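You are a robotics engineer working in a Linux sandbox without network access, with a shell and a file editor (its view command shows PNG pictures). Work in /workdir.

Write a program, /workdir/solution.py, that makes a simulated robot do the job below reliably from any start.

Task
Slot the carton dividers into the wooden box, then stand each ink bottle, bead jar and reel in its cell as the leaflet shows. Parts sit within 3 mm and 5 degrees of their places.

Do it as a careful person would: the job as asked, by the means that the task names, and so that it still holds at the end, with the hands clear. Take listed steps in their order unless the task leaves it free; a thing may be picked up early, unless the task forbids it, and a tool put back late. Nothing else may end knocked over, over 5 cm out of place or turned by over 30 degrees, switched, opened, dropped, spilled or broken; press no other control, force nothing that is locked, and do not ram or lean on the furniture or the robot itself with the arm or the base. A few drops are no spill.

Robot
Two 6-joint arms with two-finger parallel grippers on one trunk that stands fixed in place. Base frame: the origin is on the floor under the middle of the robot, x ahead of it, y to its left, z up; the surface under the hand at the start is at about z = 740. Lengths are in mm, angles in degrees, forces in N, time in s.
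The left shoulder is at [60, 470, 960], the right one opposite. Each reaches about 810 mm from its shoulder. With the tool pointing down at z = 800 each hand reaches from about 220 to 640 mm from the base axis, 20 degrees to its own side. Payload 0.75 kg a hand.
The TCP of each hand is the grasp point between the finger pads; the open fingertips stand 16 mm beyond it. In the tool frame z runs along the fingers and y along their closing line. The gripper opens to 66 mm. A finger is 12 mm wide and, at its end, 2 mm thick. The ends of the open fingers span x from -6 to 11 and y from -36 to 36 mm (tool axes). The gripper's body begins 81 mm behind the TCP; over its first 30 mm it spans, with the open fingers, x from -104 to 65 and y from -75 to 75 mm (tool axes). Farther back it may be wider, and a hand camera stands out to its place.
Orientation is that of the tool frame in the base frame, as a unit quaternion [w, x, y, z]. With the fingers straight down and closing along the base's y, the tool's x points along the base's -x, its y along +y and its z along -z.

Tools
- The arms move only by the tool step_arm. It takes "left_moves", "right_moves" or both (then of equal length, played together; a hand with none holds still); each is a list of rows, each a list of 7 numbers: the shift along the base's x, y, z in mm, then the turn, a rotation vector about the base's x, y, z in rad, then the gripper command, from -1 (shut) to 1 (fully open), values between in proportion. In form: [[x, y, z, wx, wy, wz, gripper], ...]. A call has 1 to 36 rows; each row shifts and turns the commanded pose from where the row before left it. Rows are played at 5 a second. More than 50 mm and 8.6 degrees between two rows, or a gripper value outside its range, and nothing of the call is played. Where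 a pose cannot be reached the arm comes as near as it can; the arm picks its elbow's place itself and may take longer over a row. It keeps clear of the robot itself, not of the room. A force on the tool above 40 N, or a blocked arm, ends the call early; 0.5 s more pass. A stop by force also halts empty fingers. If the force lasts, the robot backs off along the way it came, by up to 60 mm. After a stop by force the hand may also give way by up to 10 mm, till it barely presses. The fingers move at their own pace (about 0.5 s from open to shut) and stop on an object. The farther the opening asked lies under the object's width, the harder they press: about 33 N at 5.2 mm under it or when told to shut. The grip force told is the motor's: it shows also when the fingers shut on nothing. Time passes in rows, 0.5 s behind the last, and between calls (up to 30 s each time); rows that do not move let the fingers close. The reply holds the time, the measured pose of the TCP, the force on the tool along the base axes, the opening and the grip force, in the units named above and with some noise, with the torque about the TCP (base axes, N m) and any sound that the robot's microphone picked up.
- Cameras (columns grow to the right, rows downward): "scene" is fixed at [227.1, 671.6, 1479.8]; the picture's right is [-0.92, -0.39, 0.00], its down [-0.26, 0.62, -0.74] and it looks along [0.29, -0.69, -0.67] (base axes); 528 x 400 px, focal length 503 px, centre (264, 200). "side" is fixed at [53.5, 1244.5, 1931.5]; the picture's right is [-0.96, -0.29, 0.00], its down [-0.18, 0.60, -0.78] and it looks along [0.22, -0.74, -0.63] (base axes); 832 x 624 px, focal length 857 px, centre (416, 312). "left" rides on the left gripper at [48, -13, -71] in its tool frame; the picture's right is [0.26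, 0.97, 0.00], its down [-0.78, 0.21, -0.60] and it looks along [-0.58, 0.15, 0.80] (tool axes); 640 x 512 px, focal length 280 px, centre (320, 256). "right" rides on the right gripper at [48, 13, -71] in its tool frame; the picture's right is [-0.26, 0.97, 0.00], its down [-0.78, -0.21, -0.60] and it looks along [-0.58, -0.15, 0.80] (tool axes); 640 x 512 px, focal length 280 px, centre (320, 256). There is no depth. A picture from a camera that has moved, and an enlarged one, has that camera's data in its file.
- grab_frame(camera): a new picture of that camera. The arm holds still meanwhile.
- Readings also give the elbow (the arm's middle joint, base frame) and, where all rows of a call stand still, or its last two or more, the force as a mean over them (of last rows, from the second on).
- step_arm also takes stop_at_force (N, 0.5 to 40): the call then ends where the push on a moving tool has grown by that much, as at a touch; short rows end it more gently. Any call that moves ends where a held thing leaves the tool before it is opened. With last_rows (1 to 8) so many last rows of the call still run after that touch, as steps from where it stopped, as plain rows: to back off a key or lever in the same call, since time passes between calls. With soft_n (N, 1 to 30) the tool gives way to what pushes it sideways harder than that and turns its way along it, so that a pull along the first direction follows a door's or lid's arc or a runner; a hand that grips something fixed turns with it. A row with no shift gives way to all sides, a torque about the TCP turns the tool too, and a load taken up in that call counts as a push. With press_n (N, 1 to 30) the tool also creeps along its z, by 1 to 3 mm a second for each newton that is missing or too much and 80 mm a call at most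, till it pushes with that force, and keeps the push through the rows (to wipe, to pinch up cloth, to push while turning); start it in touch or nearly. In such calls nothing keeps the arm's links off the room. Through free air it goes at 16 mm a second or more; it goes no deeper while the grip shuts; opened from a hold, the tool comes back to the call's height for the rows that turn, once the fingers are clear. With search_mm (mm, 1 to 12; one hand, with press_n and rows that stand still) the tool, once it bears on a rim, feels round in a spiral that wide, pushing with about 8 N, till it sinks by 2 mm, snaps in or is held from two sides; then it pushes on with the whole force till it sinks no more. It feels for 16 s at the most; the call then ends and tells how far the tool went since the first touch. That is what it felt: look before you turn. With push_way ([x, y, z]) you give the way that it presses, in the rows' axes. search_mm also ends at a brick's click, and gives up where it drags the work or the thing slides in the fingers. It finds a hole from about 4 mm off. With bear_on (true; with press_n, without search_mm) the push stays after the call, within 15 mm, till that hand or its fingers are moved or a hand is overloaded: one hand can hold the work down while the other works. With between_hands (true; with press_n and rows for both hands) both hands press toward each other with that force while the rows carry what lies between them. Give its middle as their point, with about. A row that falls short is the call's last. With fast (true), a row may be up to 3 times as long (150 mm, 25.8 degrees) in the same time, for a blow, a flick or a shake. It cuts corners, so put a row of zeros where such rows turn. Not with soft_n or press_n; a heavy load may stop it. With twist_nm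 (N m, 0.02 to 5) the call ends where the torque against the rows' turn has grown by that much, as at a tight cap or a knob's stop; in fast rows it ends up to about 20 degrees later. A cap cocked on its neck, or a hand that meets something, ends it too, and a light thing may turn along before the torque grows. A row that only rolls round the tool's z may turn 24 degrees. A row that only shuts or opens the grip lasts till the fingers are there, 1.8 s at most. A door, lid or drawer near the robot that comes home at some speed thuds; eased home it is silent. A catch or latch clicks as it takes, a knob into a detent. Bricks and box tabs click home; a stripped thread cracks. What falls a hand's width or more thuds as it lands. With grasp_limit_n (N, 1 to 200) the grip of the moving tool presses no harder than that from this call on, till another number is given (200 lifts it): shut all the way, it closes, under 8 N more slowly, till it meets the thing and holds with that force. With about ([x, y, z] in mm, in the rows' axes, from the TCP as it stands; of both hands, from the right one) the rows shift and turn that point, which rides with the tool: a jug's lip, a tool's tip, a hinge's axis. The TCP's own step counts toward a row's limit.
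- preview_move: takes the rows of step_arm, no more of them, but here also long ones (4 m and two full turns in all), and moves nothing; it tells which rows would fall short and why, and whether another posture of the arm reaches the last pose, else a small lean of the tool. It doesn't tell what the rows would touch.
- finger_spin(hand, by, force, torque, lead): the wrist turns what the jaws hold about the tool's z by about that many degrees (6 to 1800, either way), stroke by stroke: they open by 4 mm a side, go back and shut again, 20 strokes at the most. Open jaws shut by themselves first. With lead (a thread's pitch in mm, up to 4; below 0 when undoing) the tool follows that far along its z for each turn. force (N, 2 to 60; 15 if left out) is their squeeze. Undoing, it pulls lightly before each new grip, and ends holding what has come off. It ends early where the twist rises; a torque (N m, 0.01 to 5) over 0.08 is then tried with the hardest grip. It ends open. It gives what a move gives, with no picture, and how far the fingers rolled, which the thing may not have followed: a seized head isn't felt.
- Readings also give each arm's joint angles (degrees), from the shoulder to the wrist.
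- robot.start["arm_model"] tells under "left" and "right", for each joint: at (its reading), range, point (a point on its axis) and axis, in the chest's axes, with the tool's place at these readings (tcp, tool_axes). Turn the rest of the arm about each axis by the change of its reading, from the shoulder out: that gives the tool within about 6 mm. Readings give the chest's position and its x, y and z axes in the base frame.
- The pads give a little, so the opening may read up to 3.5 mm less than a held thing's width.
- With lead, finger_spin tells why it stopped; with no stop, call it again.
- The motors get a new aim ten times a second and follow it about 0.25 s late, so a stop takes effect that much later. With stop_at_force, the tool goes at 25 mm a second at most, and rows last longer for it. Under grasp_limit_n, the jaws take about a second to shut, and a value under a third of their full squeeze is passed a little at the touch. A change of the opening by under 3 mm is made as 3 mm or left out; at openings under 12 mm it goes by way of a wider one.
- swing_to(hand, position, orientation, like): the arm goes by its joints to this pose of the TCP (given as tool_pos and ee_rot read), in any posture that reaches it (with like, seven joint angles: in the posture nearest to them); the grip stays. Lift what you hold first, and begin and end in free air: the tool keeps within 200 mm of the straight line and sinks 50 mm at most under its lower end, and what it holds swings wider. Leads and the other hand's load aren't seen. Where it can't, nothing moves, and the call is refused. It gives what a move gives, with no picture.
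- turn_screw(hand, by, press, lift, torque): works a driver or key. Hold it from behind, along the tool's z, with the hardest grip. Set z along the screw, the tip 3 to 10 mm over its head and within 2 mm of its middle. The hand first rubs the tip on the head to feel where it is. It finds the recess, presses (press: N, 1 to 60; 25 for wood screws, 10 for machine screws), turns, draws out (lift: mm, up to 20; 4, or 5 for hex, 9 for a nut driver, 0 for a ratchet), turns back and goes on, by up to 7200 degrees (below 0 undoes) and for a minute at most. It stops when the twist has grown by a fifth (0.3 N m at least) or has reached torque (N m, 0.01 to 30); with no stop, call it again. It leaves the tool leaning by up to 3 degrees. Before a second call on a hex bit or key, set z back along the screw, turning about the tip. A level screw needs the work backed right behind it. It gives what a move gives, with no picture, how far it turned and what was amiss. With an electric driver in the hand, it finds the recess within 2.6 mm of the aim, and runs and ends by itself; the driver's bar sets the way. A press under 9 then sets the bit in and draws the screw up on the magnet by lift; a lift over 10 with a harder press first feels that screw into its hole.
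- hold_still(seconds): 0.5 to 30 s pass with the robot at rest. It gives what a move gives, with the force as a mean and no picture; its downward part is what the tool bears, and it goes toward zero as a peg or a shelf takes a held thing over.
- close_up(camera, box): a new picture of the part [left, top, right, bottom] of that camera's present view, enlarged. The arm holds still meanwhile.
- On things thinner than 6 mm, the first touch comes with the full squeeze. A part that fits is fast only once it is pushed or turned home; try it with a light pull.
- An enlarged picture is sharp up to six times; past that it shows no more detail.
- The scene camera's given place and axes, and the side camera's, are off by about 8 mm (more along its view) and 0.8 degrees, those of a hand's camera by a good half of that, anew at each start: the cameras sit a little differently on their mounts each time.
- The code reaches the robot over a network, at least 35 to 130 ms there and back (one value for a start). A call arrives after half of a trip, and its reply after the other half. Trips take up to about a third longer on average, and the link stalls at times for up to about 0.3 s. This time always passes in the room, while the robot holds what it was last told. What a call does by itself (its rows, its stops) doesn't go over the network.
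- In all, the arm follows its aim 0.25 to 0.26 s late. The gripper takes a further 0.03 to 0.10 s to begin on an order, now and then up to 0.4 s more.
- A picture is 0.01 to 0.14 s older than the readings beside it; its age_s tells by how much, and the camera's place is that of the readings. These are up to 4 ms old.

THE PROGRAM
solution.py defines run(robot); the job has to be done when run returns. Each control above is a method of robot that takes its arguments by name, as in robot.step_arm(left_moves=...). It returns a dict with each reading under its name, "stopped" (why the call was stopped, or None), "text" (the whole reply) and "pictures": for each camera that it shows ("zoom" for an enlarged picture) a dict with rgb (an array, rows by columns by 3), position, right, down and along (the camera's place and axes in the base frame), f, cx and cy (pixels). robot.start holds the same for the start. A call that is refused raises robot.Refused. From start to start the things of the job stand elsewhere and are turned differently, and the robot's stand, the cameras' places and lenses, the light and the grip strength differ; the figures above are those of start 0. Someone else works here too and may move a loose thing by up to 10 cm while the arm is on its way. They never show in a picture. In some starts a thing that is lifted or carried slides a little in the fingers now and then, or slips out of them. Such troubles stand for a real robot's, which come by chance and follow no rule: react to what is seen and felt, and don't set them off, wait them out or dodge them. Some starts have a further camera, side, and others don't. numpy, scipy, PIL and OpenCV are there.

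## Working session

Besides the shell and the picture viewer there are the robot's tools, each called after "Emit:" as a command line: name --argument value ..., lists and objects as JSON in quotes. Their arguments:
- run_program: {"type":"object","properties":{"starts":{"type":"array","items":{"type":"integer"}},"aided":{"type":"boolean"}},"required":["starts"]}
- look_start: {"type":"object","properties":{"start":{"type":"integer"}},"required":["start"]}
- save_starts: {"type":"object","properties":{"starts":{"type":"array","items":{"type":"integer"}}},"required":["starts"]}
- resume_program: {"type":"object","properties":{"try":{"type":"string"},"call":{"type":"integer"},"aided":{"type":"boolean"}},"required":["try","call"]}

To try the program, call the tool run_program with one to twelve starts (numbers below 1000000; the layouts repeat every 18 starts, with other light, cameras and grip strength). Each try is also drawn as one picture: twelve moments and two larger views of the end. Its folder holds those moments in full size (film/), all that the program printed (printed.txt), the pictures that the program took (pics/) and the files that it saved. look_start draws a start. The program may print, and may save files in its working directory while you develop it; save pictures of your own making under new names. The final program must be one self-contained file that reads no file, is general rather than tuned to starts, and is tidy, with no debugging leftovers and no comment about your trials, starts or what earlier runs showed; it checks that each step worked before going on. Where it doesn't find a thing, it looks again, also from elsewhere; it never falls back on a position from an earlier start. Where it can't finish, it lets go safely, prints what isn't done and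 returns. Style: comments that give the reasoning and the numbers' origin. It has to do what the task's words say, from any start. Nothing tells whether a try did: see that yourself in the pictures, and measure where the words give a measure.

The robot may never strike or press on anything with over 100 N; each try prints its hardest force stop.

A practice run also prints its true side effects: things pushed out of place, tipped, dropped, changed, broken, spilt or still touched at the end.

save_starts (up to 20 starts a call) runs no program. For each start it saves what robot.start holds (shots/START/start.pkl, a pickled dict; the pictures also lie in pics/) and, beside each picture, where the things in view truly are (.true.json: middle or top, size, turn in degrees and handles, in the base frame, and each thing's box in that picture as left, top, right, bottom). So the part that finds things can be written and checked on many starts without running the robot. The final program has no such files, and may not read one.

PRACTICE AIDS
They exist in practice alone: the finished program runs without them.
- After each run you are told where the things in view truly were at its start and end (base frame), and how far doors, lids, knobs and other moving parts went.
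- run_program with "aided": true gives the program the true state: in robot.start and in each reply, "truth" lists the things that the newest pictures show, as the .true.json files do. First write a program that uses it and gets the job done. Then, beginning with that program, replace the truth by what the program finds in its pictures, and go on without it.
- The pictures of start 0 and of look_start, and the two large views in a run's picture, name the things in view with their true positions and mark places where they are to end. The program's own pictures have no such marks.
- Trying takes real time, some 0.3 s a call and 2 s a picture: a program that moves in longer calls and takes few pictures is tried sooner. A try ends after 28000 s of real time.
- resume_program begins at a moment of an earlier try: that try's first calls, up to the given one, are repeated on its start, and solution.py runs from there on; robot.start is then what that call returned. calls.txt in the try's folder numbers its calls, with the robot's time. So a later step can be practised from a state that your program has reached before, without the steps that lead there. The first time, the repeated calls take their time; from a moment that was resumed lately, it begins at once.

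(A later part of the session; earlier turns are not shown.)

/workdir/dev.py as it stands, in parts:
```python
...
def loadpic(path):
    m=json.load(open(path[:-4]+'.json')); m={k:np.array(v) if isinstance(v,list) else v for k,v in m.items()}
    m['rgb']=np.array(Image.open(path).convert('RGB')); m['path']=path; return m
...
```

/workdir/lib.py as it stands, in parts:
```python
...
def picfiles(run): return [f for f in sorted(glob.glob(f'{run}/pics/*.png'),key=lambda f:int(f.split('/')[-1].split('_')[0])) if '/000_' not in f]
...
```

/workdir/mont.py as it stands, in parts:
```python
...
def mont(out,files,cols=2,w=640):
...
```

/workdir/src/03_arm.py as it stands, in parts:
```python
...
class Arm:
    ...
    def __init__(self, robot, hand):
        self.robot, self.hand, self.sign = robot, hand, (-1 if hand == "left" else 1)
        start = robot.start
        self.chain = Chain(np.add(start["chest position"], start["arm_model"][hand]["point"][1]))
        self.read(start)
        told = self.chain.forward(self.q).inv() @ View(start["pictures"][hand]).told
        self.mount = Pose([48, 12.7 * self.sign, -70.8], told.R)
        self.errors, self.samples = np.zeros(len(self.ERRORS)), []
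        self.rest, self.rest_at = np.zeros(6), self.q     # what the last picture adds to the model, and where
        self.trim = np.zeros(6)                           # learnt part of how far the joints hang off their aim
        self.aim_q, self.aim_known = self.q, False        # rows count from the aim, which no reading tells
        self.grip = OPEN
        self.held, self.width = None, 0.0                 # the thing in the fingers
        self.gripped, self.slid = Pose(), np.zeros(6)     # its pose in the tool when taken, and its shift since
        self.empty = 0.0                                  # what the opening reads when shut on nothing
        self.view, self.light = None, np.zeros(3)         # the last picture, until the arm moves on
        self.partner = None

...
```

View /workdir/pics/d241.png

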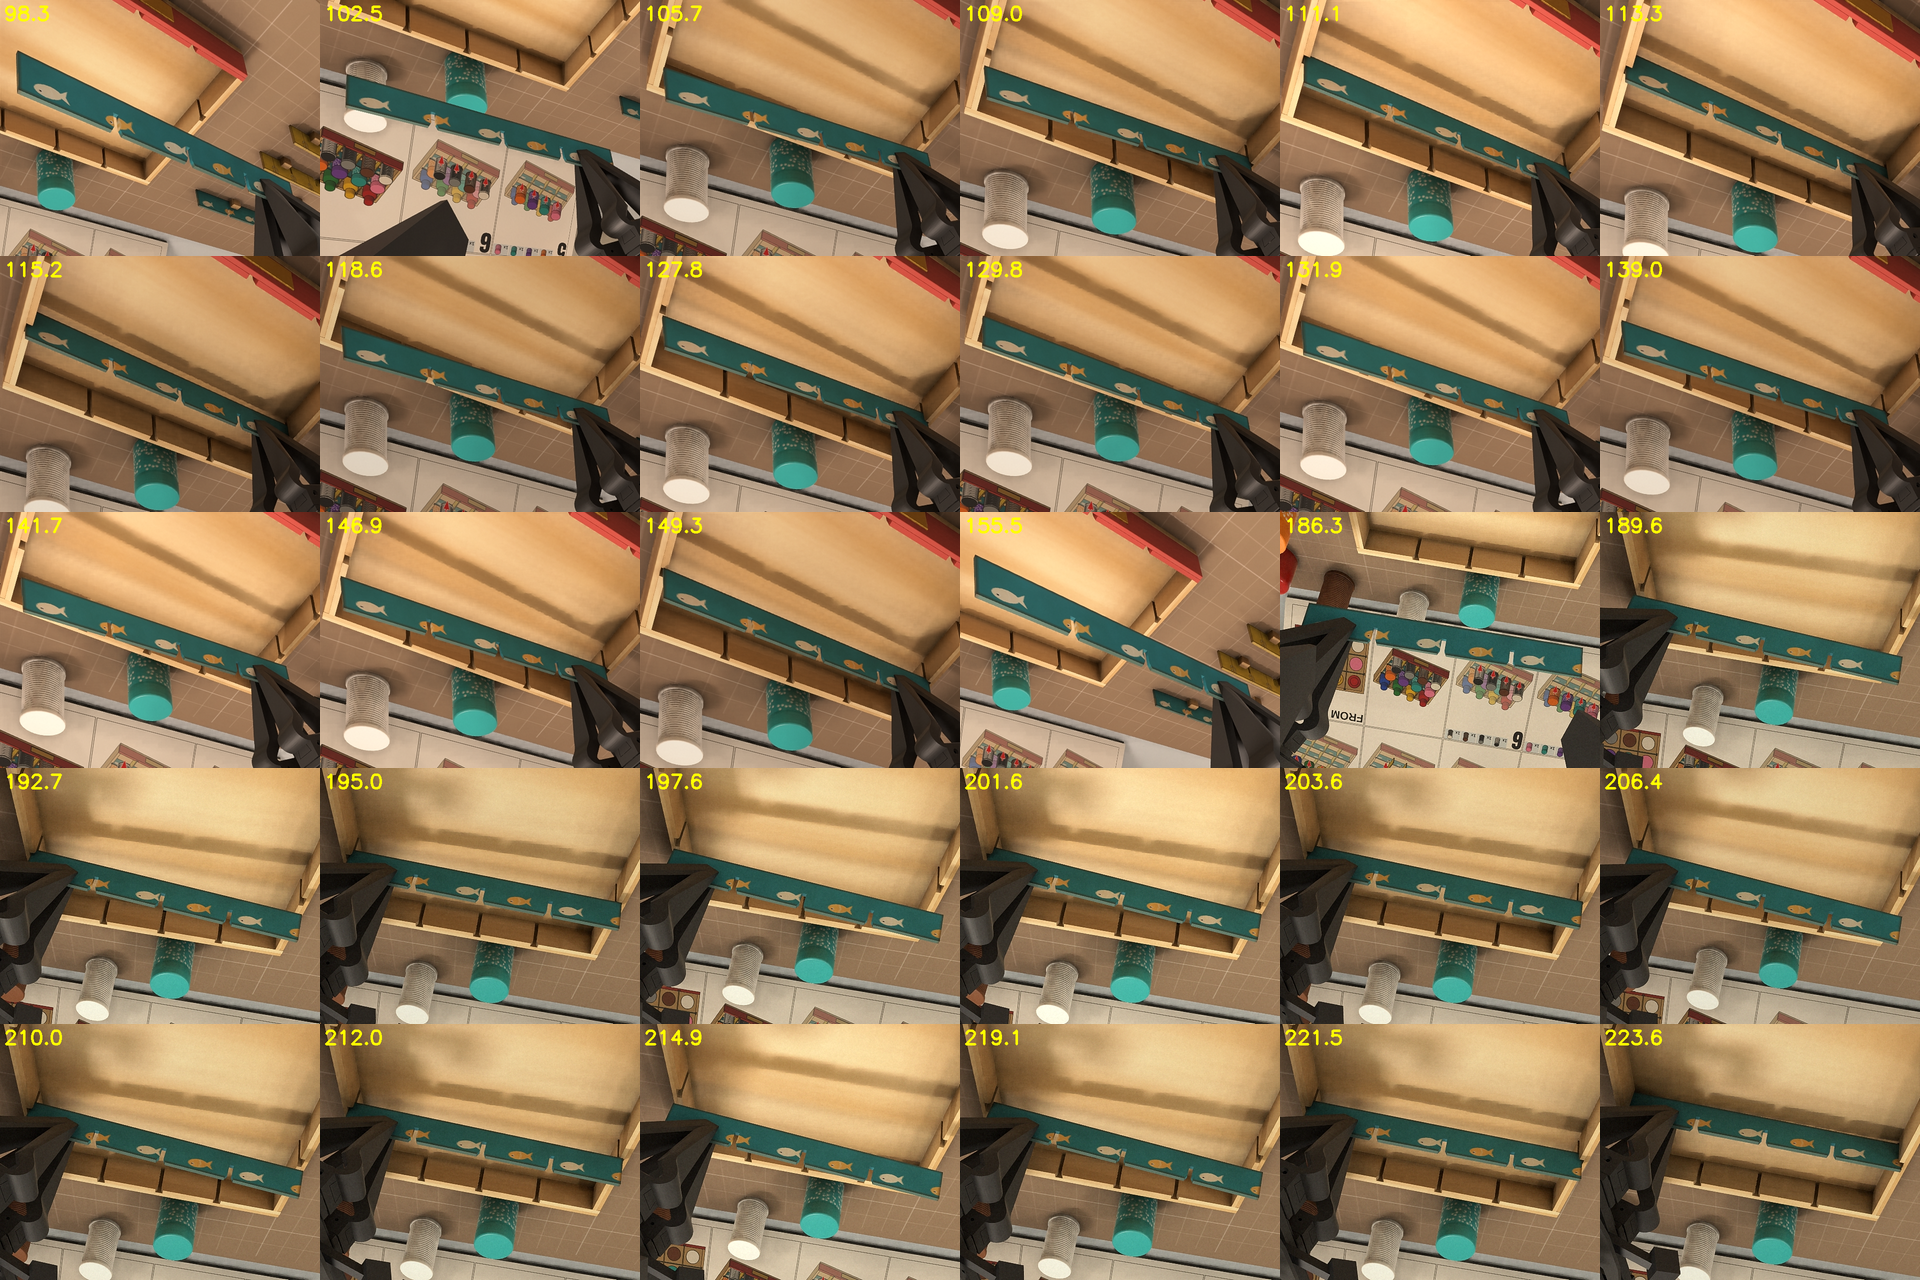

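Emit:
run_program --starts '[90016,180017,270000,360001,450002,540003,630004,720011,810013,900014,990006,45007]'

```text
start 90016: the program ran to its end; ended at 1145 s after 830 calls; force stops 0; side effects: none; picture: runs/029_start90016/film.png
truly, at the start (base frame, mm): long divider middle [565.0, 145.0, 760.0], turned -90.0 degrees; long divider middle [605.0, 145.0, 760.0], turned -90.0 degrees; short divider middle [445.0, 145.0, 760.0], turned -90.0 degrees; short divider middle [485.0, 145.0, 760.0], turned -90.0 degrees; short divider middle [525.0, 145.0, 760.0], turned -90.0 degrees; red ink bottle middle [604.0, -256.0, 778.0], turned 52.0 degrees; yellow ink bottle middle [399.0, -220.0, 778.0], turned 72.0 degrees; green ink bottle middle [599.0, -458.0, 778.0], turned -173.0 degrees; blue ink bottle middle [526.0, -439.0, 778.0], turned -170.0 degrees; pink bead jar middle [429.0, -311.0, 772.0], turned 64.0 degrees; teal bead jar middle [665.0, -242.0, 772.0], turned 36.0 degrees; purple bead jar middle [506.0, -262.0, 772.0], turned 162.0 degrees; orange bead jar middle [662.0, -162.0, 772.0], turned 33.0 degrees; white thread reel middle [509.0, -345.0, 775.0], turned 78.0 degrees; brown thread reel middle [599.0, 16.0, 775.0], turned -57.0 degrees; grey thread reel middle [655.0, -403.0, 775.0], turned -27.0 degrees
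truly, at the end (base frame, mm): long divider middle [547.0, -115.0, 765.0], turned -90.0 degrees; long divider middle [502.0, -115.0, 765.0], turned -90.0 degrees; short divider middle [524.0, -70.0, 765.0], turned -180.0 degrees; short divider middle [525.0, -160.0, 765.0], turned 180.0 degrees; short divider middle [525.0, -114.0, 765.0], turned -180.0 degrees; red ink bottle middle [570.0, -47.0, 783.0], turned 53.0 degrees; yellow ink bottle middle [569.0, -93.0, 783.0], turned -5.0 degrees; green ink bottle middle [569.0, -138.0, 783.0], turned -173.0 degrees; blue ink bottle middle [570.0, -182.0, 783.0], turned 167.0 degrees; pink bead jar middle [524.0, -47.0, 777.0], turned 29.0 degrees; teal bead jar middle [525.0, -92.0, 777.0], turned 85.0 degrees; purple bead jar middle [525.0, -138.0, 777.0], turned -149.0 degrees; orange bead jar middle [524.0, -182.0, 777.0], turned 81.0 degrees; white thread reel middle [480.0, -47.0, 780.0], turned 79.0 degrees; brown thread reel middle [481.0, -92.0, 780.0], turned -50.0 degrees; grey thread reel middle [480.0, -137.0, 780.0], turned 15.0 degrees
While bringing the short divider: the box is not where it was.
All parts are in place.

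start 180017: the program ran to its end; ended at 958 s after 710 calls; force stops 0; side effects: none; picture: runs/029_start180017/film.png
truly, at the start (base frame, mm): long divider middle [565.0, 245.0, 760.0], turned -90.0 degrees; long divider middle [605.0, 245.0, 760.0], turned -90.0 degrees; short divider middle [445.0, 245.0, 760.0], turned -90.0 degrees; short divider middle [485.0, 245.0, 760.0], turned -90.0 degrees; short divider middle [525.0, 245.0, 760.0], turned -90.0 degrees; red ink bottle middle [682.0, -151.0, 778.0], turned -147.0 degrees; yellow ink bottle middle [305.0, -112.0, 769.0], turned -47.0 degrees; green ink bottle middle [632.0, -331.0, 778.0], turned 107.0 degrees; blue ink bottle middle [528.0, -329.0, 778.0], turned -54.0 degrees; pink bead jar middle [315.0, -307.0, 763.0], turned 0.0 degrees; teal bead jar middle [666.0, -60.0, 772.0], turned 39.0 degrees; purple bead jar middle [510.0, -237.0, 772.0], turned -90.0 degrees; orange bead jar middle [614.0, -157.0, 772.0], turned 143.0 degrees; white thread reel middle [650.0, -237.0, 775.0], turned -90.0 degrees; brown thread reel middle [510.0, -175.0, 775.0], turned -90.0 degrees; grey thread reel middle [734.0, -359.0, 756.0], turned -91.0 degrees
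truly, at the end (base frame, mm): long divider middle [502.0, -15.0, 765.0], turned -90.0 degrees; long divider middle [547.0, -15.0, 765.0], turned -90.0 degrees; short divider middle [524.0, 30.0, 765.0], turned 0.0 degrees; short divider middle [524.0, -15.0, 765.0], turned 0.0 degrees; short divider middle [524.0, -60.0, 765.0], turned 1.0 degrees; red ink bottle middle [569.0, 53.0, 783.0], turned -98.0 degrees; yellow ink bottle middle [569.0, 7.0, 783.0], turned 7.0 degrees; green ink bottle middle [569.0, -37.0, 783.0], turned -144.0 degrees; blue ink bottle middle [570.0, -83.0, 783.0], turned -60.0 degrees; pink bead jar middle [524.0, 53.0, 777.0], turned -84.0 degrees; teal bead jar middle [525.0, 8.0, 777.0], turned 15.0 degrees; purple bead jar middle [525.0, -37.0, 777.0], turned -119.0 degrees; orange bead jar middle [526.0, -83.0, 777.0], turned -168.0 degrees; white thread reel middle [479.0, 53.0, 780.0], turned -29.0 degrees; brown thread reel middle [479.0, 7.0, 780.0], turned -59.0 degrees; grey thread reel middle [480.0, -38.0, 780.0], turned -127.0 degrees
All parts are in place.

start 270000: the program ran to its end; ended at 1207 s after 876 calls; force stops 0; side effects: none; picture: runs/029_start270000/film.png
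truly, at the start (base frame, mm): long divider middle [565.0, 245.0, 760.0], turned -90.0 degrees; long divider middle [605.0, 245.0, 760.0], turned -90.0 degrees; short divider middle [445.0, 245.0, 760.0], turned -90.0 degrees; short divider middle [485.0, 245.0, 760.0], turned -90.0 degrees; short divider middle [525.0, 245.0, 760.0], turned -90.0 degrees; red ink bottle middle [661.0, -35.0, 778.0], turned 47.0 degrees; yellow ink bottle middle [328.0, -10.0, 769.0], turned 44.0 degrees; green ink bottle middle [623.0, -328.0, 778.0], turned 136.0 degrees; blue ink bottle middle [507.0, -339.0, 778.0], turned 79.0 degrees; pink bead jar middle [408.0, -285.0, 772.0], turned 169.0 degrees; teal bead jar middle [681.0, 141.0, 772.0], turned -166.0 degrees; purple bead jar middle [651.0, -133.0, 772.0], turned 159.0 degrees; orange bead jar middle [635.0, 84.0, 772.0], turned 15.0 degrees; white thread reel middle [648.0, -197.0, 775.0], turned 157.0 degrees; brown thread reel middle [532.0, -235.0, 775.0], turned 127.0 degrees; grey thread reel middle [685.0, -364.0, 775.0], turned -20.0 degrees
truly, at the end (base frame, mm): long divider middle [503.0, -14.0, 765.0], turned -90.0 degrees; long divider middle [548.0, -14.0, 765.0], turned -90.0 degrees; short divider middle [526.0, 31.0, 765.0], turned 0.0 degrees; short divider middle [525.0, -59.0, 765.0], turned 0.0 degrees; short divider middle [525.0, -14.0, 765.0], turned 0.0 degrees; red ink bottle middle [570.0, 53.0, 783.0], turned 71.0 degrees; yellow ink bottle middle [570.0, 9.0, 783.0], turned 158.0 degrees; green ink bottle middle [571.0, -38.0, 783.0], turned -117.0 degrees; blue ink bottle middle [569.0, -82.0, 783.0], turned 30.0 degrees; pink bead jar middle [525.0, 54.0, 777.0], turned 109.0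 degrees; teal bead jar middle [525.0, 8.0, 777.0], turned -167.0 degrees; purple bead jar middle [525.0, -37.0, 777.0], turned -143.0 degrees; orange bead jar middle [525.0, -82.0, 777.0], turned 94.0 degrees; white thread reel middle [480.0, 53.0, 780.0], turned -144.0 degrees; brown thread reel middle [480.0, 9.0, 780.0], turned 85.0 degrees; grey thread reel middle [481.0, -36.0, 780.0], turned 9.0 degrees
All parts are in place.

start 360001: the program ran to its end; ended at 1011 s after 712 calls; force stops 0; side effects: none; picture: runs/029_start360001/film.png
truly, at the start (base frame, mm): long divider middle [565.0, 295.0, 760.0], turned -90.0 degrees; long divider middle [605.0, 295.0, 760.0], turned -90.0 degrees; short divider middle [445.0, 295.0, 760.0], turned -90.0 degrees; short divider middle [485.0, 295.0, 760.0], turned -90.0 degrees; short divider middle [525.0, 295.0, 760.0], turned -90.0 degrees; red ink bottle middle [650.0, -119.0, 778.0], turned -6.0 degrees; yellow ink bottle middle [317.0, 88.0, 769.0], turned 128.0 degrees; green ink bottle middle [684.0, -220.0, 778.0], turned 99.0 degrees; blue ink bottle middle [747.0, -275.0, 756.0], turned 89.0 degrees; pink bead jar middle [428.0, -206.0, 772.0], turned 17.0 degrees; teal bead jar middle [636.0, 75.0, 772.0], turned 101.0 degrees; purple bead jar middle [524.0, -183.0, 772.0], turned 24.0 degrees; orange bead jar middle [580.0, -125.0, 772.0], turned -90.0 degrees; white thread reel middle [637.0, -33.0, 775.0], turned -70.0 degrees; brown thread reel middle [656.0, 25.0, 775.0], turned -101.0 degrees; grey thread reel middle [522.0, -281.0, 775.0], turned 74.0 degrees
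truly, at the end (base frame, mm): long divider middle [548.0, 35.0, 765.0], turned -90.0 degrees; long divider middle [503.0, 35.0, 765.0], turned -90.0 degrees; short divider middle [526.0, 80.0, 765.0], turned 0.0 degrees; short divider middle [526.0, 35.0, 765.0], turned 0.0 degrees; short divider middle [526.0, -10.0, 765.0], turned 0.0 degrees; red ink bottle middle [572.0, 103.0, 783.0], turned 133.0 degrees; yellow ink bottle middle [571.0, 59.0, 783.0], turned 21.0 degrees; green ink bottle middle [572.0, 13.0, 783.0], turned 88.0 degrees; blue ink bottle middle [572.0, -32.0, 783.0], turned 172.0 degrees; pink bead jar middle [526.0, 103.0, 777.0], turned 143.0 degrees; teal bead jar middle [526.0, 58.0, 777.0], turned 156.0 degrees; purple bead jar middle [526.0, 13.0, 777.0], turned -29.0 degrees; orange bead jar middle [526.0, -34.0, 777.0], turned -28.0 degrees; white thread reel middle [481.0, 102.0, 780.0], turned -46.0 degrees; brown thread reel middle [481.0, 59.0, 780.0], turned -87.0 degrees; grey thread reel middle [481.0, 12.0, 780.0], turned 39.0 degrees
While bringing the yellow bottle: the yellow bottle slipped out of the left hand.
All parts are in place.

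start 450002: the program ran to its end; ended at 1083 s after 740 calls; force stops 0; side effects: none; picture: runs/029_start450002/film.png
truly, at the start (base frame, mm): long divider middle [565.0, 345.0, 760.0], turned -90.0 degrees; long divider middle [605.0, 345.0, 760.0], turned -90.0 degrees; short divider middle [445.0, 345.0, 760.0], turned -90.0 degrees; short divider middle [485.0, 345.0, 760.0], turned -90.0 degrees; short divider middle [525.0, 345.0, 760.0], turned -90.0 degrees; red ink bottle middle [669.0, -140.0, 778.0], turned -46.0 degrees; yellow ink bottle middle [340.0, -92.0, 756.0], turned 87.0 degrees; green ink bottle middle [625.0, -333.0, 756.0], turned -180.0 degrees; blue ink bottle middle [610.0, -225.0, 778.0], turned -92.0 degrees; pink bead jar middle [466.0, -279.0, 772.0], turned 48.0 degrees; teal bead jar middle [500.0, -118.0, 772.0], turned -18.0 degrees; purple bead jar middle [631.0, 108.0, 772.0], turned 16.0 degrees; orange bead jar middle [631.0, 216.0, 772.0], turned -155.0 degrees; white thread reel middle [556.0, -61.0, 775.0], turned 87.0 degrees; brown thread reel middle [670.0, 34.0, 775.0], turned 131.0 degrees; grey thread reel middle [539.0, -262.0, 775.0], turned 33.0 degrees
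truly, at the end (base frame, mm): long divider middle [548.0, 85.0, 765.0], turned 90.0 degrees; long divider middle [503.0, 85.0, 765.0], turned -90.0 degrees; short divider middle [525.0, 129.0, 765.0], turned 0.0 degrees; short divider middle [525.0, 85.0, 765.0], turned 0.0 degrees; short divider middle [525.0, 40.0, 765.0], turned 0.0 degrees; red ink bottle middle [571.0, 152.0, 783.0], turned -23.0 degrees; yellow ink bottle middle [571.0, 107.0, 783.0], turned -81.0 degrees; green ink bottle middle [570.0, 63.0, 783.0], turned -75.0 degrees; blue ink bottle middle [570.0, 16.0, 783.0], turned -42.0 degrees; pink bead jar middle [525.0, 152.0, 777.0], turned 30.0 degrees; teal bead jar middle [526.0, 108.0, 777.0], turned 48.0 degrees; purple bead jar middle [525.0, 62.0, 777.0], turned -26.0 degrees; orange bead jar middle [526.0, 17.0, 777.0], turned 145.0 degrees; white thread reel middle [481.0, 153.0, 780.0], turned 50.0 degrees; brown thread reel middle [480.0, 107.0, 780.0], turned 172.0 degrees; grey thread reel middle [481.0, 63.0, 780.0], turned 152.0 degrees
All parts are in place.

start 540003: the program ran to its end; ended at 1194 s after 914 calls; force stops 0; side effects: none; picture: runs/029_start540003/film.png
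truly, at the start (base frame, mm): long divider middle [565.0, 245.0, 760.0], turned -90.0 degrees; long divider middle [605.0, 245.0, 760.0], turned -90.0 degrees; short divider middle [445.0, 245.0, 760.0], turned -90.0 degrees; short divider middle [485.0, 245.0, 760.0], turned -90.0 degrees; short divider middle [525.0, 245.0, 760.0], turned -90.0 degrees; red ink bottle middle [634.0, -244.0, 778.0], turned -15.0 degrees; yellow ink bottle middle [351.0, -138.0, 756.0], turned 87.0 degrees; green ink bottle middle [569.0, -440.0, 756.0], turned -180.0 degrees; blue ink bottle middle [509.0, -365.0, 778.0], turned -109.0 degrees; pink bead jar middle [343.0, -285.0, 757.0], turned 92.0 degrees; teal bead jar middle [672.0, -145.0, 772.0], turned 135.0 degrees; purple bead jar middle [510.0, -237.0, 772.0], turned -90.0 degrees; orange bead jar middle [658.0, 116.0, 772.0], turned 60.0 degrees; white thread reel middle [659.0, -78.0, 775.0], turned 58.0 degrees; brown thread reel middle [510.0, -175.0, 775.0], turned -90.0 degrees; grey thread reel middle [654.0, -366.0, 775.0], turned 155.0 degrees
truly, at the end (base frame, mm): long divider middle [503.0, -15.0, 765.0], turned -90.0 degrees; long divider middle [548.0, -14.0, 765.0], turned -90.0 degrees; short divider middle [525.0, 31.0, 765.0], turned 0.0 degrees; short divider middle [525.0, -59.0, 765.0], turned 0.0 degrees; short divider middle [526.0, -14.0, 765.0], turned 0.0 degrees; red ink bottle middle [571.0, 52.0, 783.0], turned -21.0 degrees; yellow ink bottle middle [570.0, 7.0, 783.0], turned 27.0 degrees; green ink bottle middle [570.0, -38.0, 783.0], turned 3.0 degrees; blue ink bottle middle [571.0, -82.0, 783.0], turned -144.0 degrees; pink bead jar middle [525.0, 53.0, 777.0], turned 29.0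 degrees; teal bead jar middle [525.0, 8.0, 777.0], turned 142.0 degrees; purple bead jar middle [526.0, -37.0, 777.0], turned -107.0 degrees; orange bead jar middle [525.0, -82.0, 777.0], turned 55.0 degrees; white thread reel middle [481.0, 53.0, 780.0], turned 83.0 degrees; brown thread reel middle [480.0, 8.0, 780.0], turned -59.0 degrees; grey thread reel middle [480.0, -36.0, 780.0], turned -156.0 degrees
While bringing the purple jar: the box is not where it was.
All parts are in place.

start 630004: the program ran to its end; ended at 982 s after 768 calls; force stops 1, the hardest at 40 N; side effects: none; picture: runs/029_start630004/film.png
truly, at the start (base frame, mm): long divider middle [565.0, 245.0, 760.0], turned -90.0 degrees; long divider middle [605.0, 245.0, 760.0], turned -90.0 degrees; short divider middle [445.0, 245.0, 760.0], turned -90.0 degrees; short divider middle [485.0, 245.0, 760.0], turned -90.0 degrees; short divider middle [525.0, 245.0, 760.0], turned -90.0 degrees; red ink bottle middle [633.0, -76.0, 778.0], turned 160.0 degrees; yellow ink bottle middle [292.0, -79.0, 769.0], turned -37.0 degrees; green ink bottle middle [739.0, -353.0, 756.0], turned -89.0 degrees; blue ink bottle middle [604.0, -272.0, 778.0], turned -47.0 degrees; pink bead jar middle [480.0, -291.0, 772.0], turned 178.0 degrees; teal bead jar middle [647.0, 46.0, 772.0], turned 143.0 degrees; purple bead jar middle [510.0, -237.0, 772.0], turned -90.0 degrees; orange bead jar middle [673.0, -176.0, 772.0], turned -121.0 degrees; white thread reel middle [662.0, -242.0, 775.0], turned -122.0 degrees; brown thread reel middle [546.0, -183.0, 775.0], turned 92.0 degrees; grey thread reel middle [530.0, -360.0, 775.0], turned -162.0 degrees
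truly, at the end (base frame, mm): long divider middle [549.0, -14.0, 765.0], turned -90.0 degrees; long divider middle [504.0, -14.0, 765.0], turned -90.0 degrees; short divider middle [527.0, 31.0, 765.0], turned 0.0 degrees; short divider middle [526.0, -14.0, 765.0], turned 0.0 degrees; short divider middle [526.0, -59.0, 765.0], turned 0.0 degrees; red ink bottle middle [571.0, 53.0, 783.0], turned 154.0 degrees; yellow ink bottle middle [570.0, 8.0, 783.0], turned 59.0 degrees; green ink bottle middle [571.0, -37.0, 783.0], turned -81.0 degrees; blue ink bottle middle [572.0, -83.0, 783.0], turned 6.0 degrees; pink bead jar middle [526.0, 53.0, 777.0], turned -26.0 degrees; teal bead jar middle [527.0, 8.0, 777.0], turned 174.0 degrees; purple bead jar middle [527.0, -37.0, 777.0], turned -120.0 degrees; orange bead jar middle [527.0, -81.0, 777.0], turned -78.0 degrees; white thread reel middle [482.0, 53.0, 780.0], turned -62.0 degrees; brown thread reel middle [482.0, 8.0, 780.0], turned 116.0 degrees; grey thread reel middle [482.0, -36.0, 780.0], turned -161.0 degrees
All parts are in place.

start 720011: the program ran to its end; ended at 999 s after 742 calls; force stops 0; side effects: none; picture: runs/029_start720011/film.png
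truly, at the start (base frame, mm): long divider middle [565.0, 195.0, 760.0], turned -90.0 degrees; long divider middle [605.0, 195.0, 760.0], turned -90.0 degrees; short divider middle [445.0, 195.0, 760.0], turned -90.0 degrees; short divider middle [485.0, 195.0, 760.0], turned -90.0 degrees; short divider middle [525.0, 195.0, 760.0], turned -90.0 degrees; red ink bottle middle [630.0, -79.0, 778.0], turned 9.0 degrees; yellow ink bottle middle [400.0, -194.0, 778.0], turned -80.0 degrees; green ink bottle middle [740.0, -415.0, 756.0], turned -84.0 degrees; blue ink bottle middle [536.0, -395.0, 778.0], turned -26.0 degrees; pink bead jar middle [473.0, -334.0, 772.0], turned 106.0 degrees; teal bead jar middle [635.0, -235.0, 772.0], turned 167.0 degrees; purple bead jar middle [660.0, -157.0, 772.0], turned 139.0 degrees; orange bead jar middle [580.0, -225.0, 772.0], turned -90.0 degrees; white thread reel middle [650.0, -287.0, 775.0], turned -90.0 degrees; brown thread reel middle [510.0, -225.0, 775.0], turned -90.0 degrees; grey thread reel middle [640.0, -420.0, 775.0], turned -28.0 degrees
truly, at the end (base frame, mm): long divider middle [548.0, -64.0, 765.0], turned -90.0 degrees; long divider middle [503.0, -64.0, 765.0], turned -90.0 degrees; short divider middle [526.0, -19.0, 765.0], turned 0.0 degrees; short divider middle [525.0, -65.0, 765.0], turned 0.0 degrees; short divider middle [525.0, -110.0, 765.0], turned 180.0 degrees; red ink bottle middle [569.0, 4.0, 783.0], turned 22.0 degrees; yellow ink bottle middle [570.0, -43.0, 783.0], turned -116.0 degrees; green ink bottle middle [571.0, -87.0, 783.0], turned -99.0 degrees; blue ink bottle middle [571.0, -131.0, 783.0], turned -3.0 degrees; pink bead jar middle [525.0, 3.0, 777.0], turned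 94.0 degrees; teal bead jar middle [526.0, -42.0, 777.0], turned -128.0 degrees; purple bead jar middle [525.0, -87.0, 777.0], turned 172.0 degrees; orange bead jar middle [526.0, -131.0, 777.0], turned -39.0 degrees; white thread reel middle [482.0, 4.0, 780.0], turned -35.0 degrees; brown thread reel middle [480.0, -41.0, 780.0], turned -78.0 degrees; grey thread reel middle [480.0, -87.0, 780.0], turned 14.0 degrees
All parts are in place.

start 810013: the program ran to its end; ended at 1085 s after 727 calls; force stops 0; side effects: none; picture: runs/029_start810013/film.png
truly, at the start (base frame, mm): long divider middle [565.0, 345.0, 760.0], turned -90.0 degrees; long divider middle [605.0, 345.0, 760.0], turned -90.0 degrees; short divider middle [445.0, 345.0, 760.0], turned -90.0 degrees; short divider middle [485.0, 345.0, 760.0], turned -90.0 degrees; short divider middle [525.0, 345.0, 760.0], turned -90.0 degrees; red ink bottle middle [653.0, 55.0, 778.0], turned -155.0 degrees; yellow ink bottle middle [282.0, 55.0, 769.0], turned -106.0 degrees; green ink bottle middle [634.0, -239.0, 778.0], turned -106.0 degrees; blue ink bottle middle [560.0, -152.0, 778.0], turned -165.0 degrees; pink bead jar middle [351.0, -282.0, 757.0], turned -90.0 degrees; teal bead jar middle [665.0, -38.0, 772.0], turned -40.0 degrees; purple bead jar middle [510.0, -137.0, 772.0], turned -90.0 degrees; orange bead jar middle [673.0, 200.0, 772.0], turned -32.0 degrees; white thread reel middle [650.0, -137.0, 775.0], turned -90.0 degrees; brown thread reel middle [510.0, -75.0, 775.0], turned -90.0 degrees; grey thread reel middle [593.0, -334.0, 756.0], turned -180.0 degrees
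truly, at the end (base frame, mm): long divider middle [548.0, 85.0, 765.0], turned -90.0 degrees; long divider middle [503.0, 85.0, 765.0], turned -90.0 degrees; short divider middle [526.0, 131.0, 765.0], turned 0.0 degrees; short divider middle [525.0, 85.0, 765.0], turned -180.0 degrees; short divider middle [525.0, 40.0, 765.0], turned 0.0 degrees; red ink bottle middle [571.0, 152.0, 783.0], turned -127.0 degrees; yellow ink bottle middle [569.0, 109.0, 783.0], turned 50.0 degrees; green ink bottle middle [571.0, 62.0, 783.0], turned -58.0 degrees; blue ink bottle middle [570.0, 17.0, 783.0], turned -105.0 degrees; pink bead jar middle [525.0, 152.0, 777.0], turned 147.0 degrees; teal bead jar middle [525.0, 108.0, 777.0], turned -27.0 degrees; purple bead jar middle [524.0, 63.0, 777.0], turned -63.0 degrees; orange bead jar middle [526.0, 17.0, 777.0], turned -74.0 degrees; white thread reel middle [479.0, 152.0, 780.0], turned 109.0 degrees; brown thread reel middle [481.0, 108.0, 780.0], turned -48.0 degrees; grey thread reel middle [481.0, 63.0, 780.0], turned -84.0 degrees
While bringing the purple jar: the purple jar is not where it was.
While bringing the pink jar: the pink jar slipped out of the right hand.
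All parts are in place.

start 900014: the program ran to its end; ended at 1061 s after 688 calls; force stops 0; side effects: none; picture: runs/029_start900014/film.png
truly, at the start (base frame, mm): long divider middle [565.0, 295.0, 760.0], turned -90.0 degrees; long divider middle [605.0, 295.0, 760.0], turned -90.0 degrees; short divider middle [445.0, 295.0, 760.0], turned -90.0 degrees; short divider middle [485.0, 295.0, 760.0], turned -90.0 degrees; short divider middle [525.0, 295.0, 760.0], turned -90.0 degrees; red ink bottle middle [605.0, -187.0, 778.0], turned -99.0 degrees; yellow ink bottle middle [376.0, -67.0, 769.0], turned -166.0 degrees; green ink bottle middle [527.0, -297.0, 778.0], turned 99.0 degrees; blue ink bottle middle [588.0, -271.0, 778.0], turned -158.0 degrees; pink bead jar middle [409.0, -156.0, 772.0], turned -90.0 degrees; teal bead jar middle [669.0, 30.0, 772.0], turned -124.0 degrees; purple bead jar middle [510.0, -187.0, 772.0], turned -90.0 degrees; orange bead jar middle [644.0, 91.0, 772.0], turned -112.0 degrees; white thread reel middle [566.0, -97.0, 775.0], turned 48.0 degrees; brown thread reel middle [639.0, -87.0, 775.0], turned 165.0 degrees; grey thread reel middle [734.0, -308.0, 756.0], turned 90.0 degrees
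truly, at the end (base frame, mm): long divider middle [503.0, 35.0, 765.0], turned -91.0 degrees; long divider middle [548.0, 35.0, 765.0], turned -91.0 degrees; short divider middle [526.0, 80.0, 765.0], turned 0.0 degrees; short divider middle [525.0, 35.0, 765.0], turned 0.0 degrees; short divider middle [525.0, -10.0, 765.0], turned -1.0 degrees; red ink bottle middle [571.0, 103.0, 783.0], turned 87.0 degrees; yellow ink bottle middle [571.0, 57.0, 783.0], turned -88.0 degrees; green ink bottle middle [570.0, 11.0, 783.0], turned -147.0 degrees; blue ink bottle middle [571.0, -32.0, 783.0], turned -84.0 degrees; pink bead jar middle [527.0, 102.0, 777.0], turned -120.0 degrees; teal bead jar middle [525.0, 57.0, 777.0], turned -141.0 degrees; purple bead jar middle [526.0, 13.0, 777.0], turned -173.0 degrees; orange bead jar middle [525.0, -32.0, 777.0], turned -130.0 degrees; white thread reel middle [481.0, 103.0, 780.0], turned 108.0 degrees; brown thread reel middle [480.0, 59.0, 780.0], turned 178.0 degrees; grey thread reel middle [480.0, 13.0, 780.0], turned -144.0 degrees
While bringing the blue bottle: the blue bottle is not where it was.
All parts are in place.

start 990006: the program ran to its end; ended at 1096 s after 818 calls; force stops 0; side effects: none; picture: runs/029_start990006/film.png
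truly, at the start (base frame, mm): long divider middle [565.0, 245.0, 760.0], turned -90.0 degrees; long divider middle [605.0, 245.0, 760.0], turned -90.0 degrees; short divider middle [445.0, 245.0, 760.0], turned -90.0 degrees; short divider middle [485.0, 245.0, 760.0], turned -90.0 degrees; short divider middle [525.0, 245.0, 760.0], turned -90.0 degrees; red ink bottle middle [650.0, -60.0, 778.0], turned 122.0 degrees; yellow ink bottle middle [335.0, -29.0, 769.0], turned 140.0 degrees; green ink bottle middle [748.0, -308.0, 756.0], turned -88.0 degrees; blue ink bottle middle [599.0, -261.0, 778.0], turned 74.0 degrees; pink bead jar middle [377.0, -255.0, 763.0], turned -98.0 degrees; teal bead jar middle [637.0, -143.0, 772.0], turned 43.0 degrees; purple bead jar middle [510.0, -237.0, 772.0], turned -90.0 degrees; orange bead jar middle [580.0, -175.0, 772.0], turned -90.0 degrees; white thread reel middle [650.0, -237.0, 775.0], turned -90.0 degrees; brown thread reel middle [664.0, 20.0, 775.0], turned 148.0 degrees; grey thread reel middle [676.0, -377.0, 775.0], turned 178.0 degrees
truly, at the end (base frame, mm): long divider middle [502.0, -15.0, 765.0], turned -90.0 degrees; long divider middle [547.0, -15.0, 765.0], turned -90.0 degrees; short divider middle [525.0, 30.0, 765.0], turned 0.0 degrees; short divider middle [525.0, -14.0, 765.0], turned 0.0 degrees; short divider middle [525.0, -59.0, 765.0], turned 0.0 degrees; red ink bottle middle [569.0, 52.0, 783.0], turned 153.0 degrees; yellow ink bottle middle [570.0, 9.0, 783.0], turned -141.0 degrees; green ink bottle middle [569.0, -38.0, 783.0], turned -26.0 degrees; blue ink bottle middle [569.0, -84.0, 783.0], turned 39.0 degrees; pink bead jar middle [524.0, 52.0, 777.0], turned -121.0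 degrees; teal bead jar middle [525.0, 7.0, 777.0], turned 62.0 degrees; purple bead jar middle [525.0, -37.0, 777.0], turned -105.0 degrees; orange bead jar middle [525.0, -82.0, 777.0], turned -41.0 degrees; white thread reel middle [480.0, 52.0, 780.0], turned -83.0 degrees; brown thread reel middle [480.0, 7.0, 780.0], turned -169.0 degrees; grey thread reel middle [480.0, -37.0, 780.0], turned -127.0 degrees
All parts are in place.

start 45007: the program ran to its end; ended at 1111 s after 784 calls; force stops 0; side effects: none; picture: runs/029_start45007/film.png
truly, at the start (base frame, mm): long divider middle [565.0, 245.0, 760.0], turned -90.0 degrees; long divider middle [605.0, 245.0, 760.0], turned -90.0 degrees; short divider middle [445.0, 245.0, 760.0], turned -90.0 degrees; short divider middle [485.0, 245.0, 760.0], turned -90.0 degrees; short divider middle [525.0, 245.0, 760.0], turned -90.0 degrees; red ink bottle middle [649.0, -202.0, 778.0], turned -19.0 degrees; yellow ink bottle middle [304.0, -30.0, 769.0], turned 56.0 degrees; green ink bottle middle [593.0, -283.0, 778.0], turned -79.0 degrees; blue ink bottle middle [510.0, -330.0, 778.0], turned -90.0 degrees; pink bead jar middle [296.0, -264.0, 763.0], turned 177.0 degrees; teal bead jar middle [633.0, 0.0, 772.0], turned 62.0 degrees; purple bead jar middle [525.0, -193.0, 772.0], turned 100.0 degrees; orange bead jar middle [580.0, -175.0, 772.0], turned -90.0 degrees; white thread reel middle [681.0, -68.0, 775.0], turned 54.0 degrees; brown thread reel middle [672.0, -148.0, 775.0], turned -99.0 degrees; grey thread reel middle [601.0, -371.0, 775.0], turned 31.0 degrees
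truly, at the end (base frame, mm): long divider middle [502.0, -16.0, 765.0], turned -90.0 degrees; long divider middle [547.0, -16.0, 765.0], turned -90.0 degrees; short divider middle [526.0, 29.0, 765.0], turned 0.0 degrees; short divider middle [524.0, -61.0, 765.0], turned 0.0 degrees; short divider middle [525.0, -16.0, 765.0], turned 0.0 degrees; red ink bottle middle [570.0, 51.0, 783.0], turned -25.0 degrees; yellow ink bottle middle [571.0, 7.0, 783.0], turned 145.0 degrees; green ink bottle middle [570.0, -39.0, 783.0], turned 29.0 degrees; blue ink bottle middle [569.0, -84.0, 783.0], turned -97.0 degrees; pink bead jar middle [525.0, 51.0, 777.0], turned 128.0 degrees; teal bead jar middle [525.0, 6.0, 777.0], turned 86.0 degrees; purple bead jar middle [525.0, -39.0, 777.0], turned 160.0 degrees; orange bead jar middle [525.0, -83.0, 777.0], turned -43.0 degrees; white thread reel middle [480.0, 52.0, 780.0], turned 84.0 degrees; brown thread reel middle [481.0, 8.0, 780.0], turned -137.0 degrees; grey thread reel middle [480.0, -38.0, 780.0], turned 23.0 degrees
All parts are in place.
```

```bash
cd /workdir; head -3 runs/029_start630004/calls.txt; grep -n -B14 -A8 swing_to runs/029_start630004/calls.txt | awk '{printf "%s %s %s | ", $1,$2,$4}' | sed 's/[0-9]*[-:]//g'; echo; grep -n "set_grip" src/*.py; grep -h '!!' runs/02[0-7]*/printed.txt | grep -v 'left the tool' | cut -c1-220
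```

```text
1 1.7 s swing_to
2 3.5 s step_arm
3 4.8 s step_arm
1 1.7 swing_to | 2 3.5 step_arm | 3 4.8 step_arm | 4 5.8 step_arm | 5 5.8 grab_frame | 6 7.0 step_arm | 7 7.0 grab_frame | 8 8.9 swing_to | 9 10.5 step_arm | 10 11.9 step_arm | 11 12.8 step_arm | 12 12.9 grab_frame | 13 14.1 step_arm | 14 14.1 grab_frame | 15 16.5 step_arm | 16 16.5 grab_frame |    | 85 128.3 grab_frame | 86 130.0 step_arm | 87 132.3 step_arm | 88 132.4 close_up | 89 132.5 grab_frame | 90 136.8 step_arm | 91 136.8 grab_frame | 92 138.9 step_arm | 93 139.8 step_arm | 94 142.0 step_arm | 95 142.1 grab_frame | 96 142.9 step_arm | 97 143.7 step_arm | 98 145.3 step_arm | 99 146.1 swing_to | 100 149.0 step_arm | 101 149.8 swing_to | 102 153.0 step_arm | 103 155.4 step_arm | 104 159.3 step_arm | 105 159.3 grab_frame | 106 159.5 close_up | 107 159.7 grab_frame | 108 162.6 step_arm | 109 162.6 close_up | 
src/03_arm.py:360:    def set_grip(self, *openings):
src/07_hands.py:261:        arm.set_grip(grasp.width + 4, grasp.width + 1, 0)
src/07_hands.py:265:            arm.set_grip(opening)
src/07_hands.py:293:        arm.set_grip(arm.opening, arm.opening + 3, arm.width + 2 * LET_GO)
src/08_job.py:40:        self.check(taker, taker.set_grip(28, CARD + 2 * GAPE))
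src/08_job.py:43:        giver.set_grip(30)
src/09_job.py:22:                arm.set_grip(0, 0, 0)
src/09_job.py:26:                    arm.set_grip(step)
```

```bash
cd /workdir && ./py - <<'E'
from lib import *
run='runs/029_start630004'
C=[l.split() for l in open(run+'/calls.txt') if l[0].isdigit()]
pics=[c for c in C if c[3] in('grab_frame','close_up')]; F=picfiles(run)
ims=[]
for c,f in zip(pics,F):
    if 89<=int(c[0])<=107:
        p=loadpic(f); print(c,f,p['position'],p['along']); im=p['rgb'].copy(); cv2.putText(im,c[0],(8,40),0,1.3,(255,255,0),3); ims.append(im)
mont('pics/s630.png',ims,3,600)
E
sed -n 1,140p src/06_plan.py
```

```text
['89', '132.5', 's', 'grab_frame'] runs/029_start630004/pics/106_right.png [ 527.2 -126.   864.9] [ 0.18  0.95 -0.24]
['91', '136.8', 's', 'grab_frame'] runs/029_start630004/pics/108_left.png [619.7 297.9 928.1] [-0.16  0.29 -0.94]
['95', '142.1', 's', 'grab_frame'] runs/029_start630004/pics/113_left.png [618.5 292.6 859.3] [-0.15  0.29 -0.95]
['105', '159.3', 's', 'grab_frame'] runs/029_start630004/pics/125_right.png [272.2 -29.5 978.8] [ 0.98 -0.01 -0.18]
['106', '159.5', 's', 'close_up'] runs/029_start630004/pics/126_zoom.png [272.2 -29.5 978.8] [ 0.98 -0.01 -0.18]
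['107', '159.7', 's', 'grab_frame'] runs/029_start630004/pics/127_left.png [512.1  28.4 973.2] [-0.15  0.28 -0.95]
# ---------------------------------------------------------------- planning

CRUISE = MAT_Z + FLOOR + 58 + 20    # nothing travels lower than 20 mm over a bottle in the box
GAPE = 7.0                          # room between each finger and the thing it is about to take
LET_GO = 3.5                        # and the thing that it has let go
PLATE = np.array([180.0, 833.0])    # x of the front and z of the top of the plate that the arms stand on
REGRASP, HAND_OVER = 6.0, 3.0       # what one more pick and place, or a change of hands, weighs against a poor posture

# Points all over the gripper's body and over one finger.
BODY_POINTS = np.concatenate([list(itertools.product(*[np.linspace(a, b, int((b - a) / 22) + 2) for a, b in block.T]))
                              for block in BODY])
_back = np.array([0, 3, 6, 10, 14, 19, 25, 32, 40, 50, 62.0])      # from the fingertip
FINGER_POINTS = np.concatenate([
    np.c_[np.maximum(-2.04 - 0.364 * _back, -24) * (1 - t) + (7.74 + 0.197 * _back) * t, y, 15.4 - _back]
    for t in (0, 0.33, 0.67, 1) for y in (0.102 * _back, 2.04 + 0.446 * _back)])


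def finger_points(opening):
    return np.concatenate([on_finger(FINGER_POINTS, side, opening) for side in (-1, 1)])


def beyond(value, easy, limit):
    """A cost that is 0 up to the easy value, 4 at the limit, and infinite past it."""
    t = np.clip((value - easy) / (limit - easy), 0, None)
    return np.where(t > 1, np.inf, 4 * t * t)


def posture_cost(arm, tool):
    """Keeps off the joints' ends, and off a stretched arm and a straight wrist, where the arm is erratic."""
    q, actual = (np.moveaxis(joints(tool), -1, 0) / DEG for joints in (arm.rough_joints, arm.actual_joints))
    shoulder = np.maximum(q[1], actual[1])      # it can be sent to 70 degrees and sags on; its end stop is at 72
    return (np.maximum(beyond(q[2] - STRAIGHT / DEG, 42, 16), 1.1 * beyond(shoulder, 55, 70.8)) + beyond(q[2], 140, 165)
            + beyond(np.abs(q[3]), 80, 150) + 1.5 * beyond(q[4], 35, 8) + beyond(q[4], 105, 123)
            + beyond(np.abs(q[5]), 160, 172))


def plate_cost(arm, q):
    """Reckoned by the readings, which put the gripper's body up to 25 mm from where it is."""
    return beyond(norm((arm.chain.forward(q)(BODY_POINTS)[:, ::2] - PLATE).clip(0)).min(), 55, 28)


def room_cost(scene, arm, tool, opening, *but):
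    """How tight it is around the hand."""
    fingers, body = tool(finger_points(opening)), tool(BODY_POINTS)
    return (beyond(scene.distance(fingers, *but).min(), 7, 1.5) + beyond(scene.over_ground(fingers).min(), 5, 1.5)
            + beyond(np.min([scene.distance(body, *but), scene.over_ground(body), scene.off_clutter(body)]), 22, 3)
            + plate_cost(arm, arm.rough_joints(tool)))


def arm_balls(arm, q):
    """Middles and radii of balls that cover the forearm, the hand and what it holds."""
    joints, tool = arm.chain.frames(q + arm.errors[:6])[0] + arm.errors[12:], arm.true_pose(q)
    hand = np.r_[BODY_POINTS, finger_points(arm.opening)[::5]]
    if arm.held:
        hand = np.r_[hand, arm.hold(arm.held.skin)]
    return np.r_[np.linspace(joints[2], joints[3], 8), tool(hand)], np.r_[np.full(8, 45), np.full(len(hand), 3)]


def gap_between(balls, others):
    return (cdist(balls[0], others[0]) - balls[1][:, None] - others[1]).min()


class Grasp:
    """The tool's pose in a thing's frame, the thing's width there, and a cost for its drawbacks."""

    def __init__(self, tool, width, cost=0.0):
        self.tool, self.width, self.cost = tool, width, cost


def grasps_of(thing):
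    def grasp(point, lean, flipped, width, cost, axes=np.eye(3), short=0):
        # The camera looks 37 degrees ahead of the fingers, so a flipped, leaning hand sees from above.
        R = axes @ tool_axes(0, lean * DEG, flipped)
        poor_view = ((min(lean, 50) - 10) / 40) ** 2 if flipped else (min(lean, 50) / 45) ** 2
        return Grasp(Pose(point - R @ (PAD + short * Z), R), width, cost + poor_view + short)
    if isinstance(thing, Divider):
        # Between the slots, and 5 mm under the top edge, so that the tips stay over the rack's blocks.
        # The very end, from the side, is the last resort for taking it over.
        return ([grasp([x, 0, CARD_HEIGHT - 5], lean, flipped, CARD, (x / 50) ** 2)
                 for x in np.r_[thing.slots[0] - 19, thing.slots[:-1] + PITCH / 2, thing.slots[-1] + 19]
                 for lean in range(0, 46, 5) for flipped in (False, True)]
                + [grasp([8 - thing.half, 0, CARD_HEIGHT / 2], lean, False, CARD, 2 * REGRASP) for lean in (45, 55, 65)])
    top, body = 2 * thing.drums[-1][0], 2 * thing.radius
    # From above by the cap or the upper end, or from any side by the middle.
    grasps = [grasp(Z * (thing.height - (7.5 if thing.kind == "bottle" else 11)), lean, flipped, top, 0)
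              for lean in range(0, 61, 4) for flipped in (False, True)]
    grasps += [grasp(Z * (thing.height - 4), lean, False, top, 1) for lean in range(40, 65, 3)]
    grasps += [grasp(Z * 26, lean, flipped, body, 1.5)
               for lean in [*range(36, 60, 4), *range(60, 141, 10)] for flipped in (False, True)]
    # Of one that has fallen into a cell, only an end may stick out.
    ends = (thing.height - 8, top, range(70, 131, 10)), (10, body, range(60, 181, 10))
    grasps += [grasp(Z * height, lean, flipped, width, REGRASP)
               for flipped in (False, True) for height, width, leans in ends for lean in leans]
    # Of one that lies at arm's length, only the near end may be in reach of the fingertips.
    grasps += [grasp(Z * height, lean, lean < 90, width, 2 * REGRASP, short=short)
               for slope in range(35, 48, 2) for short in (3, 7)
               for height, width, lean in ((thing.height - 6, top, slope), (6, body, 180 - slope))]
    # One that lies crosswise there, or along a wall, can only be taken by its two ends.
    grasps += [grasp(thing.middle, lean, False, thing.height, REGRASP, rot_y(-np.pi / 2) @ rot_z(side * np.pi / 2), short)
               for short, leans in ((0, range(0, 55, 3)), (9, range(42, 55, 3))) for lean in leans for side in (-1, 1)]
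    return grasps


class Place:
    """A pose for a thing, with the cost of each arm, spin of the thing and grasp for holding it there."""

    def __init__(self, pose, cost=0.0, gape=GAPE, other_hand=None):
        self.pose, self.cost, self.gape, self.other_hand = pose, cost, gape, other_hand

    def tabulate(self, scene, arms, thing, grasps):
        self.scene, self.arms, self.thing, self.grasps = scene, arms, thing, grasps
        lies = abs(self.pose.R[2, 2]) < 0.5
        step = 180 if isinstance(thing, Divider) else 10 if lies else 6
        self.axes = np.array([self.pose.R @ rot_z(spin * DEG) for spin in range(0, 360, step)])
        # The hand comes straight down, so the fingers have to close along a line that is about level.
        roll = np.abs(np.arcsin(self.axes[:, 2, 1])) / DEG
        usable = (roll < 21) & (self.axes[:, 2, 0] < 0.9) | (np.arange(len(roll)) == 0)
        self.axes, roll = self.axes[usable], roll[usable]
        self.tools = Pose(self.pose.p + np.einsum("sij,gj->sgi", self.axes, [g.tool.p for g in grasps]),
                          self.axes[:, None] @ np.array([g.tool.R for g in grasps]))
        self.table = np.array([np.maximum(*[posture_cost(arm, self.tools.shifted(Z * z)) for z in (0, 60)]) for arm in arms])
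        self.table[:, self.tools.R[..., 2, 2] > -0.4] = np.inf
        # Held far from its middle, a lying item may swivel in the fingers.
        self.table += (roll[:, None] / 12) ** 2 + [9 * lies * (abs(g.tool(PAD)[2] - 26) > 6) for g in grasps]
        self.checked = ~np.isfinite(self.table)

    def tool(self, spin, grasp):
        return Pose(self.tools.p[spin, grasp], self.tools.R[spin, grasp])

    def check(self, arm, grasp):
        """Room is dear to work out, so it is only added where a plan leads. Tells whether it was all in."""
        costs, was_in = self.table[arm, :, grasp], True
        while not self.checked[arm, costs.argmin(), grasp]:
            spin, was_in = costs.argmin(), False
            with self.scene.supposing({self.scene.gripper: self.other_hand}):
                costs[spin] += room_cost(self.scene, self.arms[arm], self.tool(spin, grasp),
                                         self.grasps[grasp].width + 2 * self.gape, self.thing)
            self.checked[arm, spin, grasp] = True
        return was_in
```

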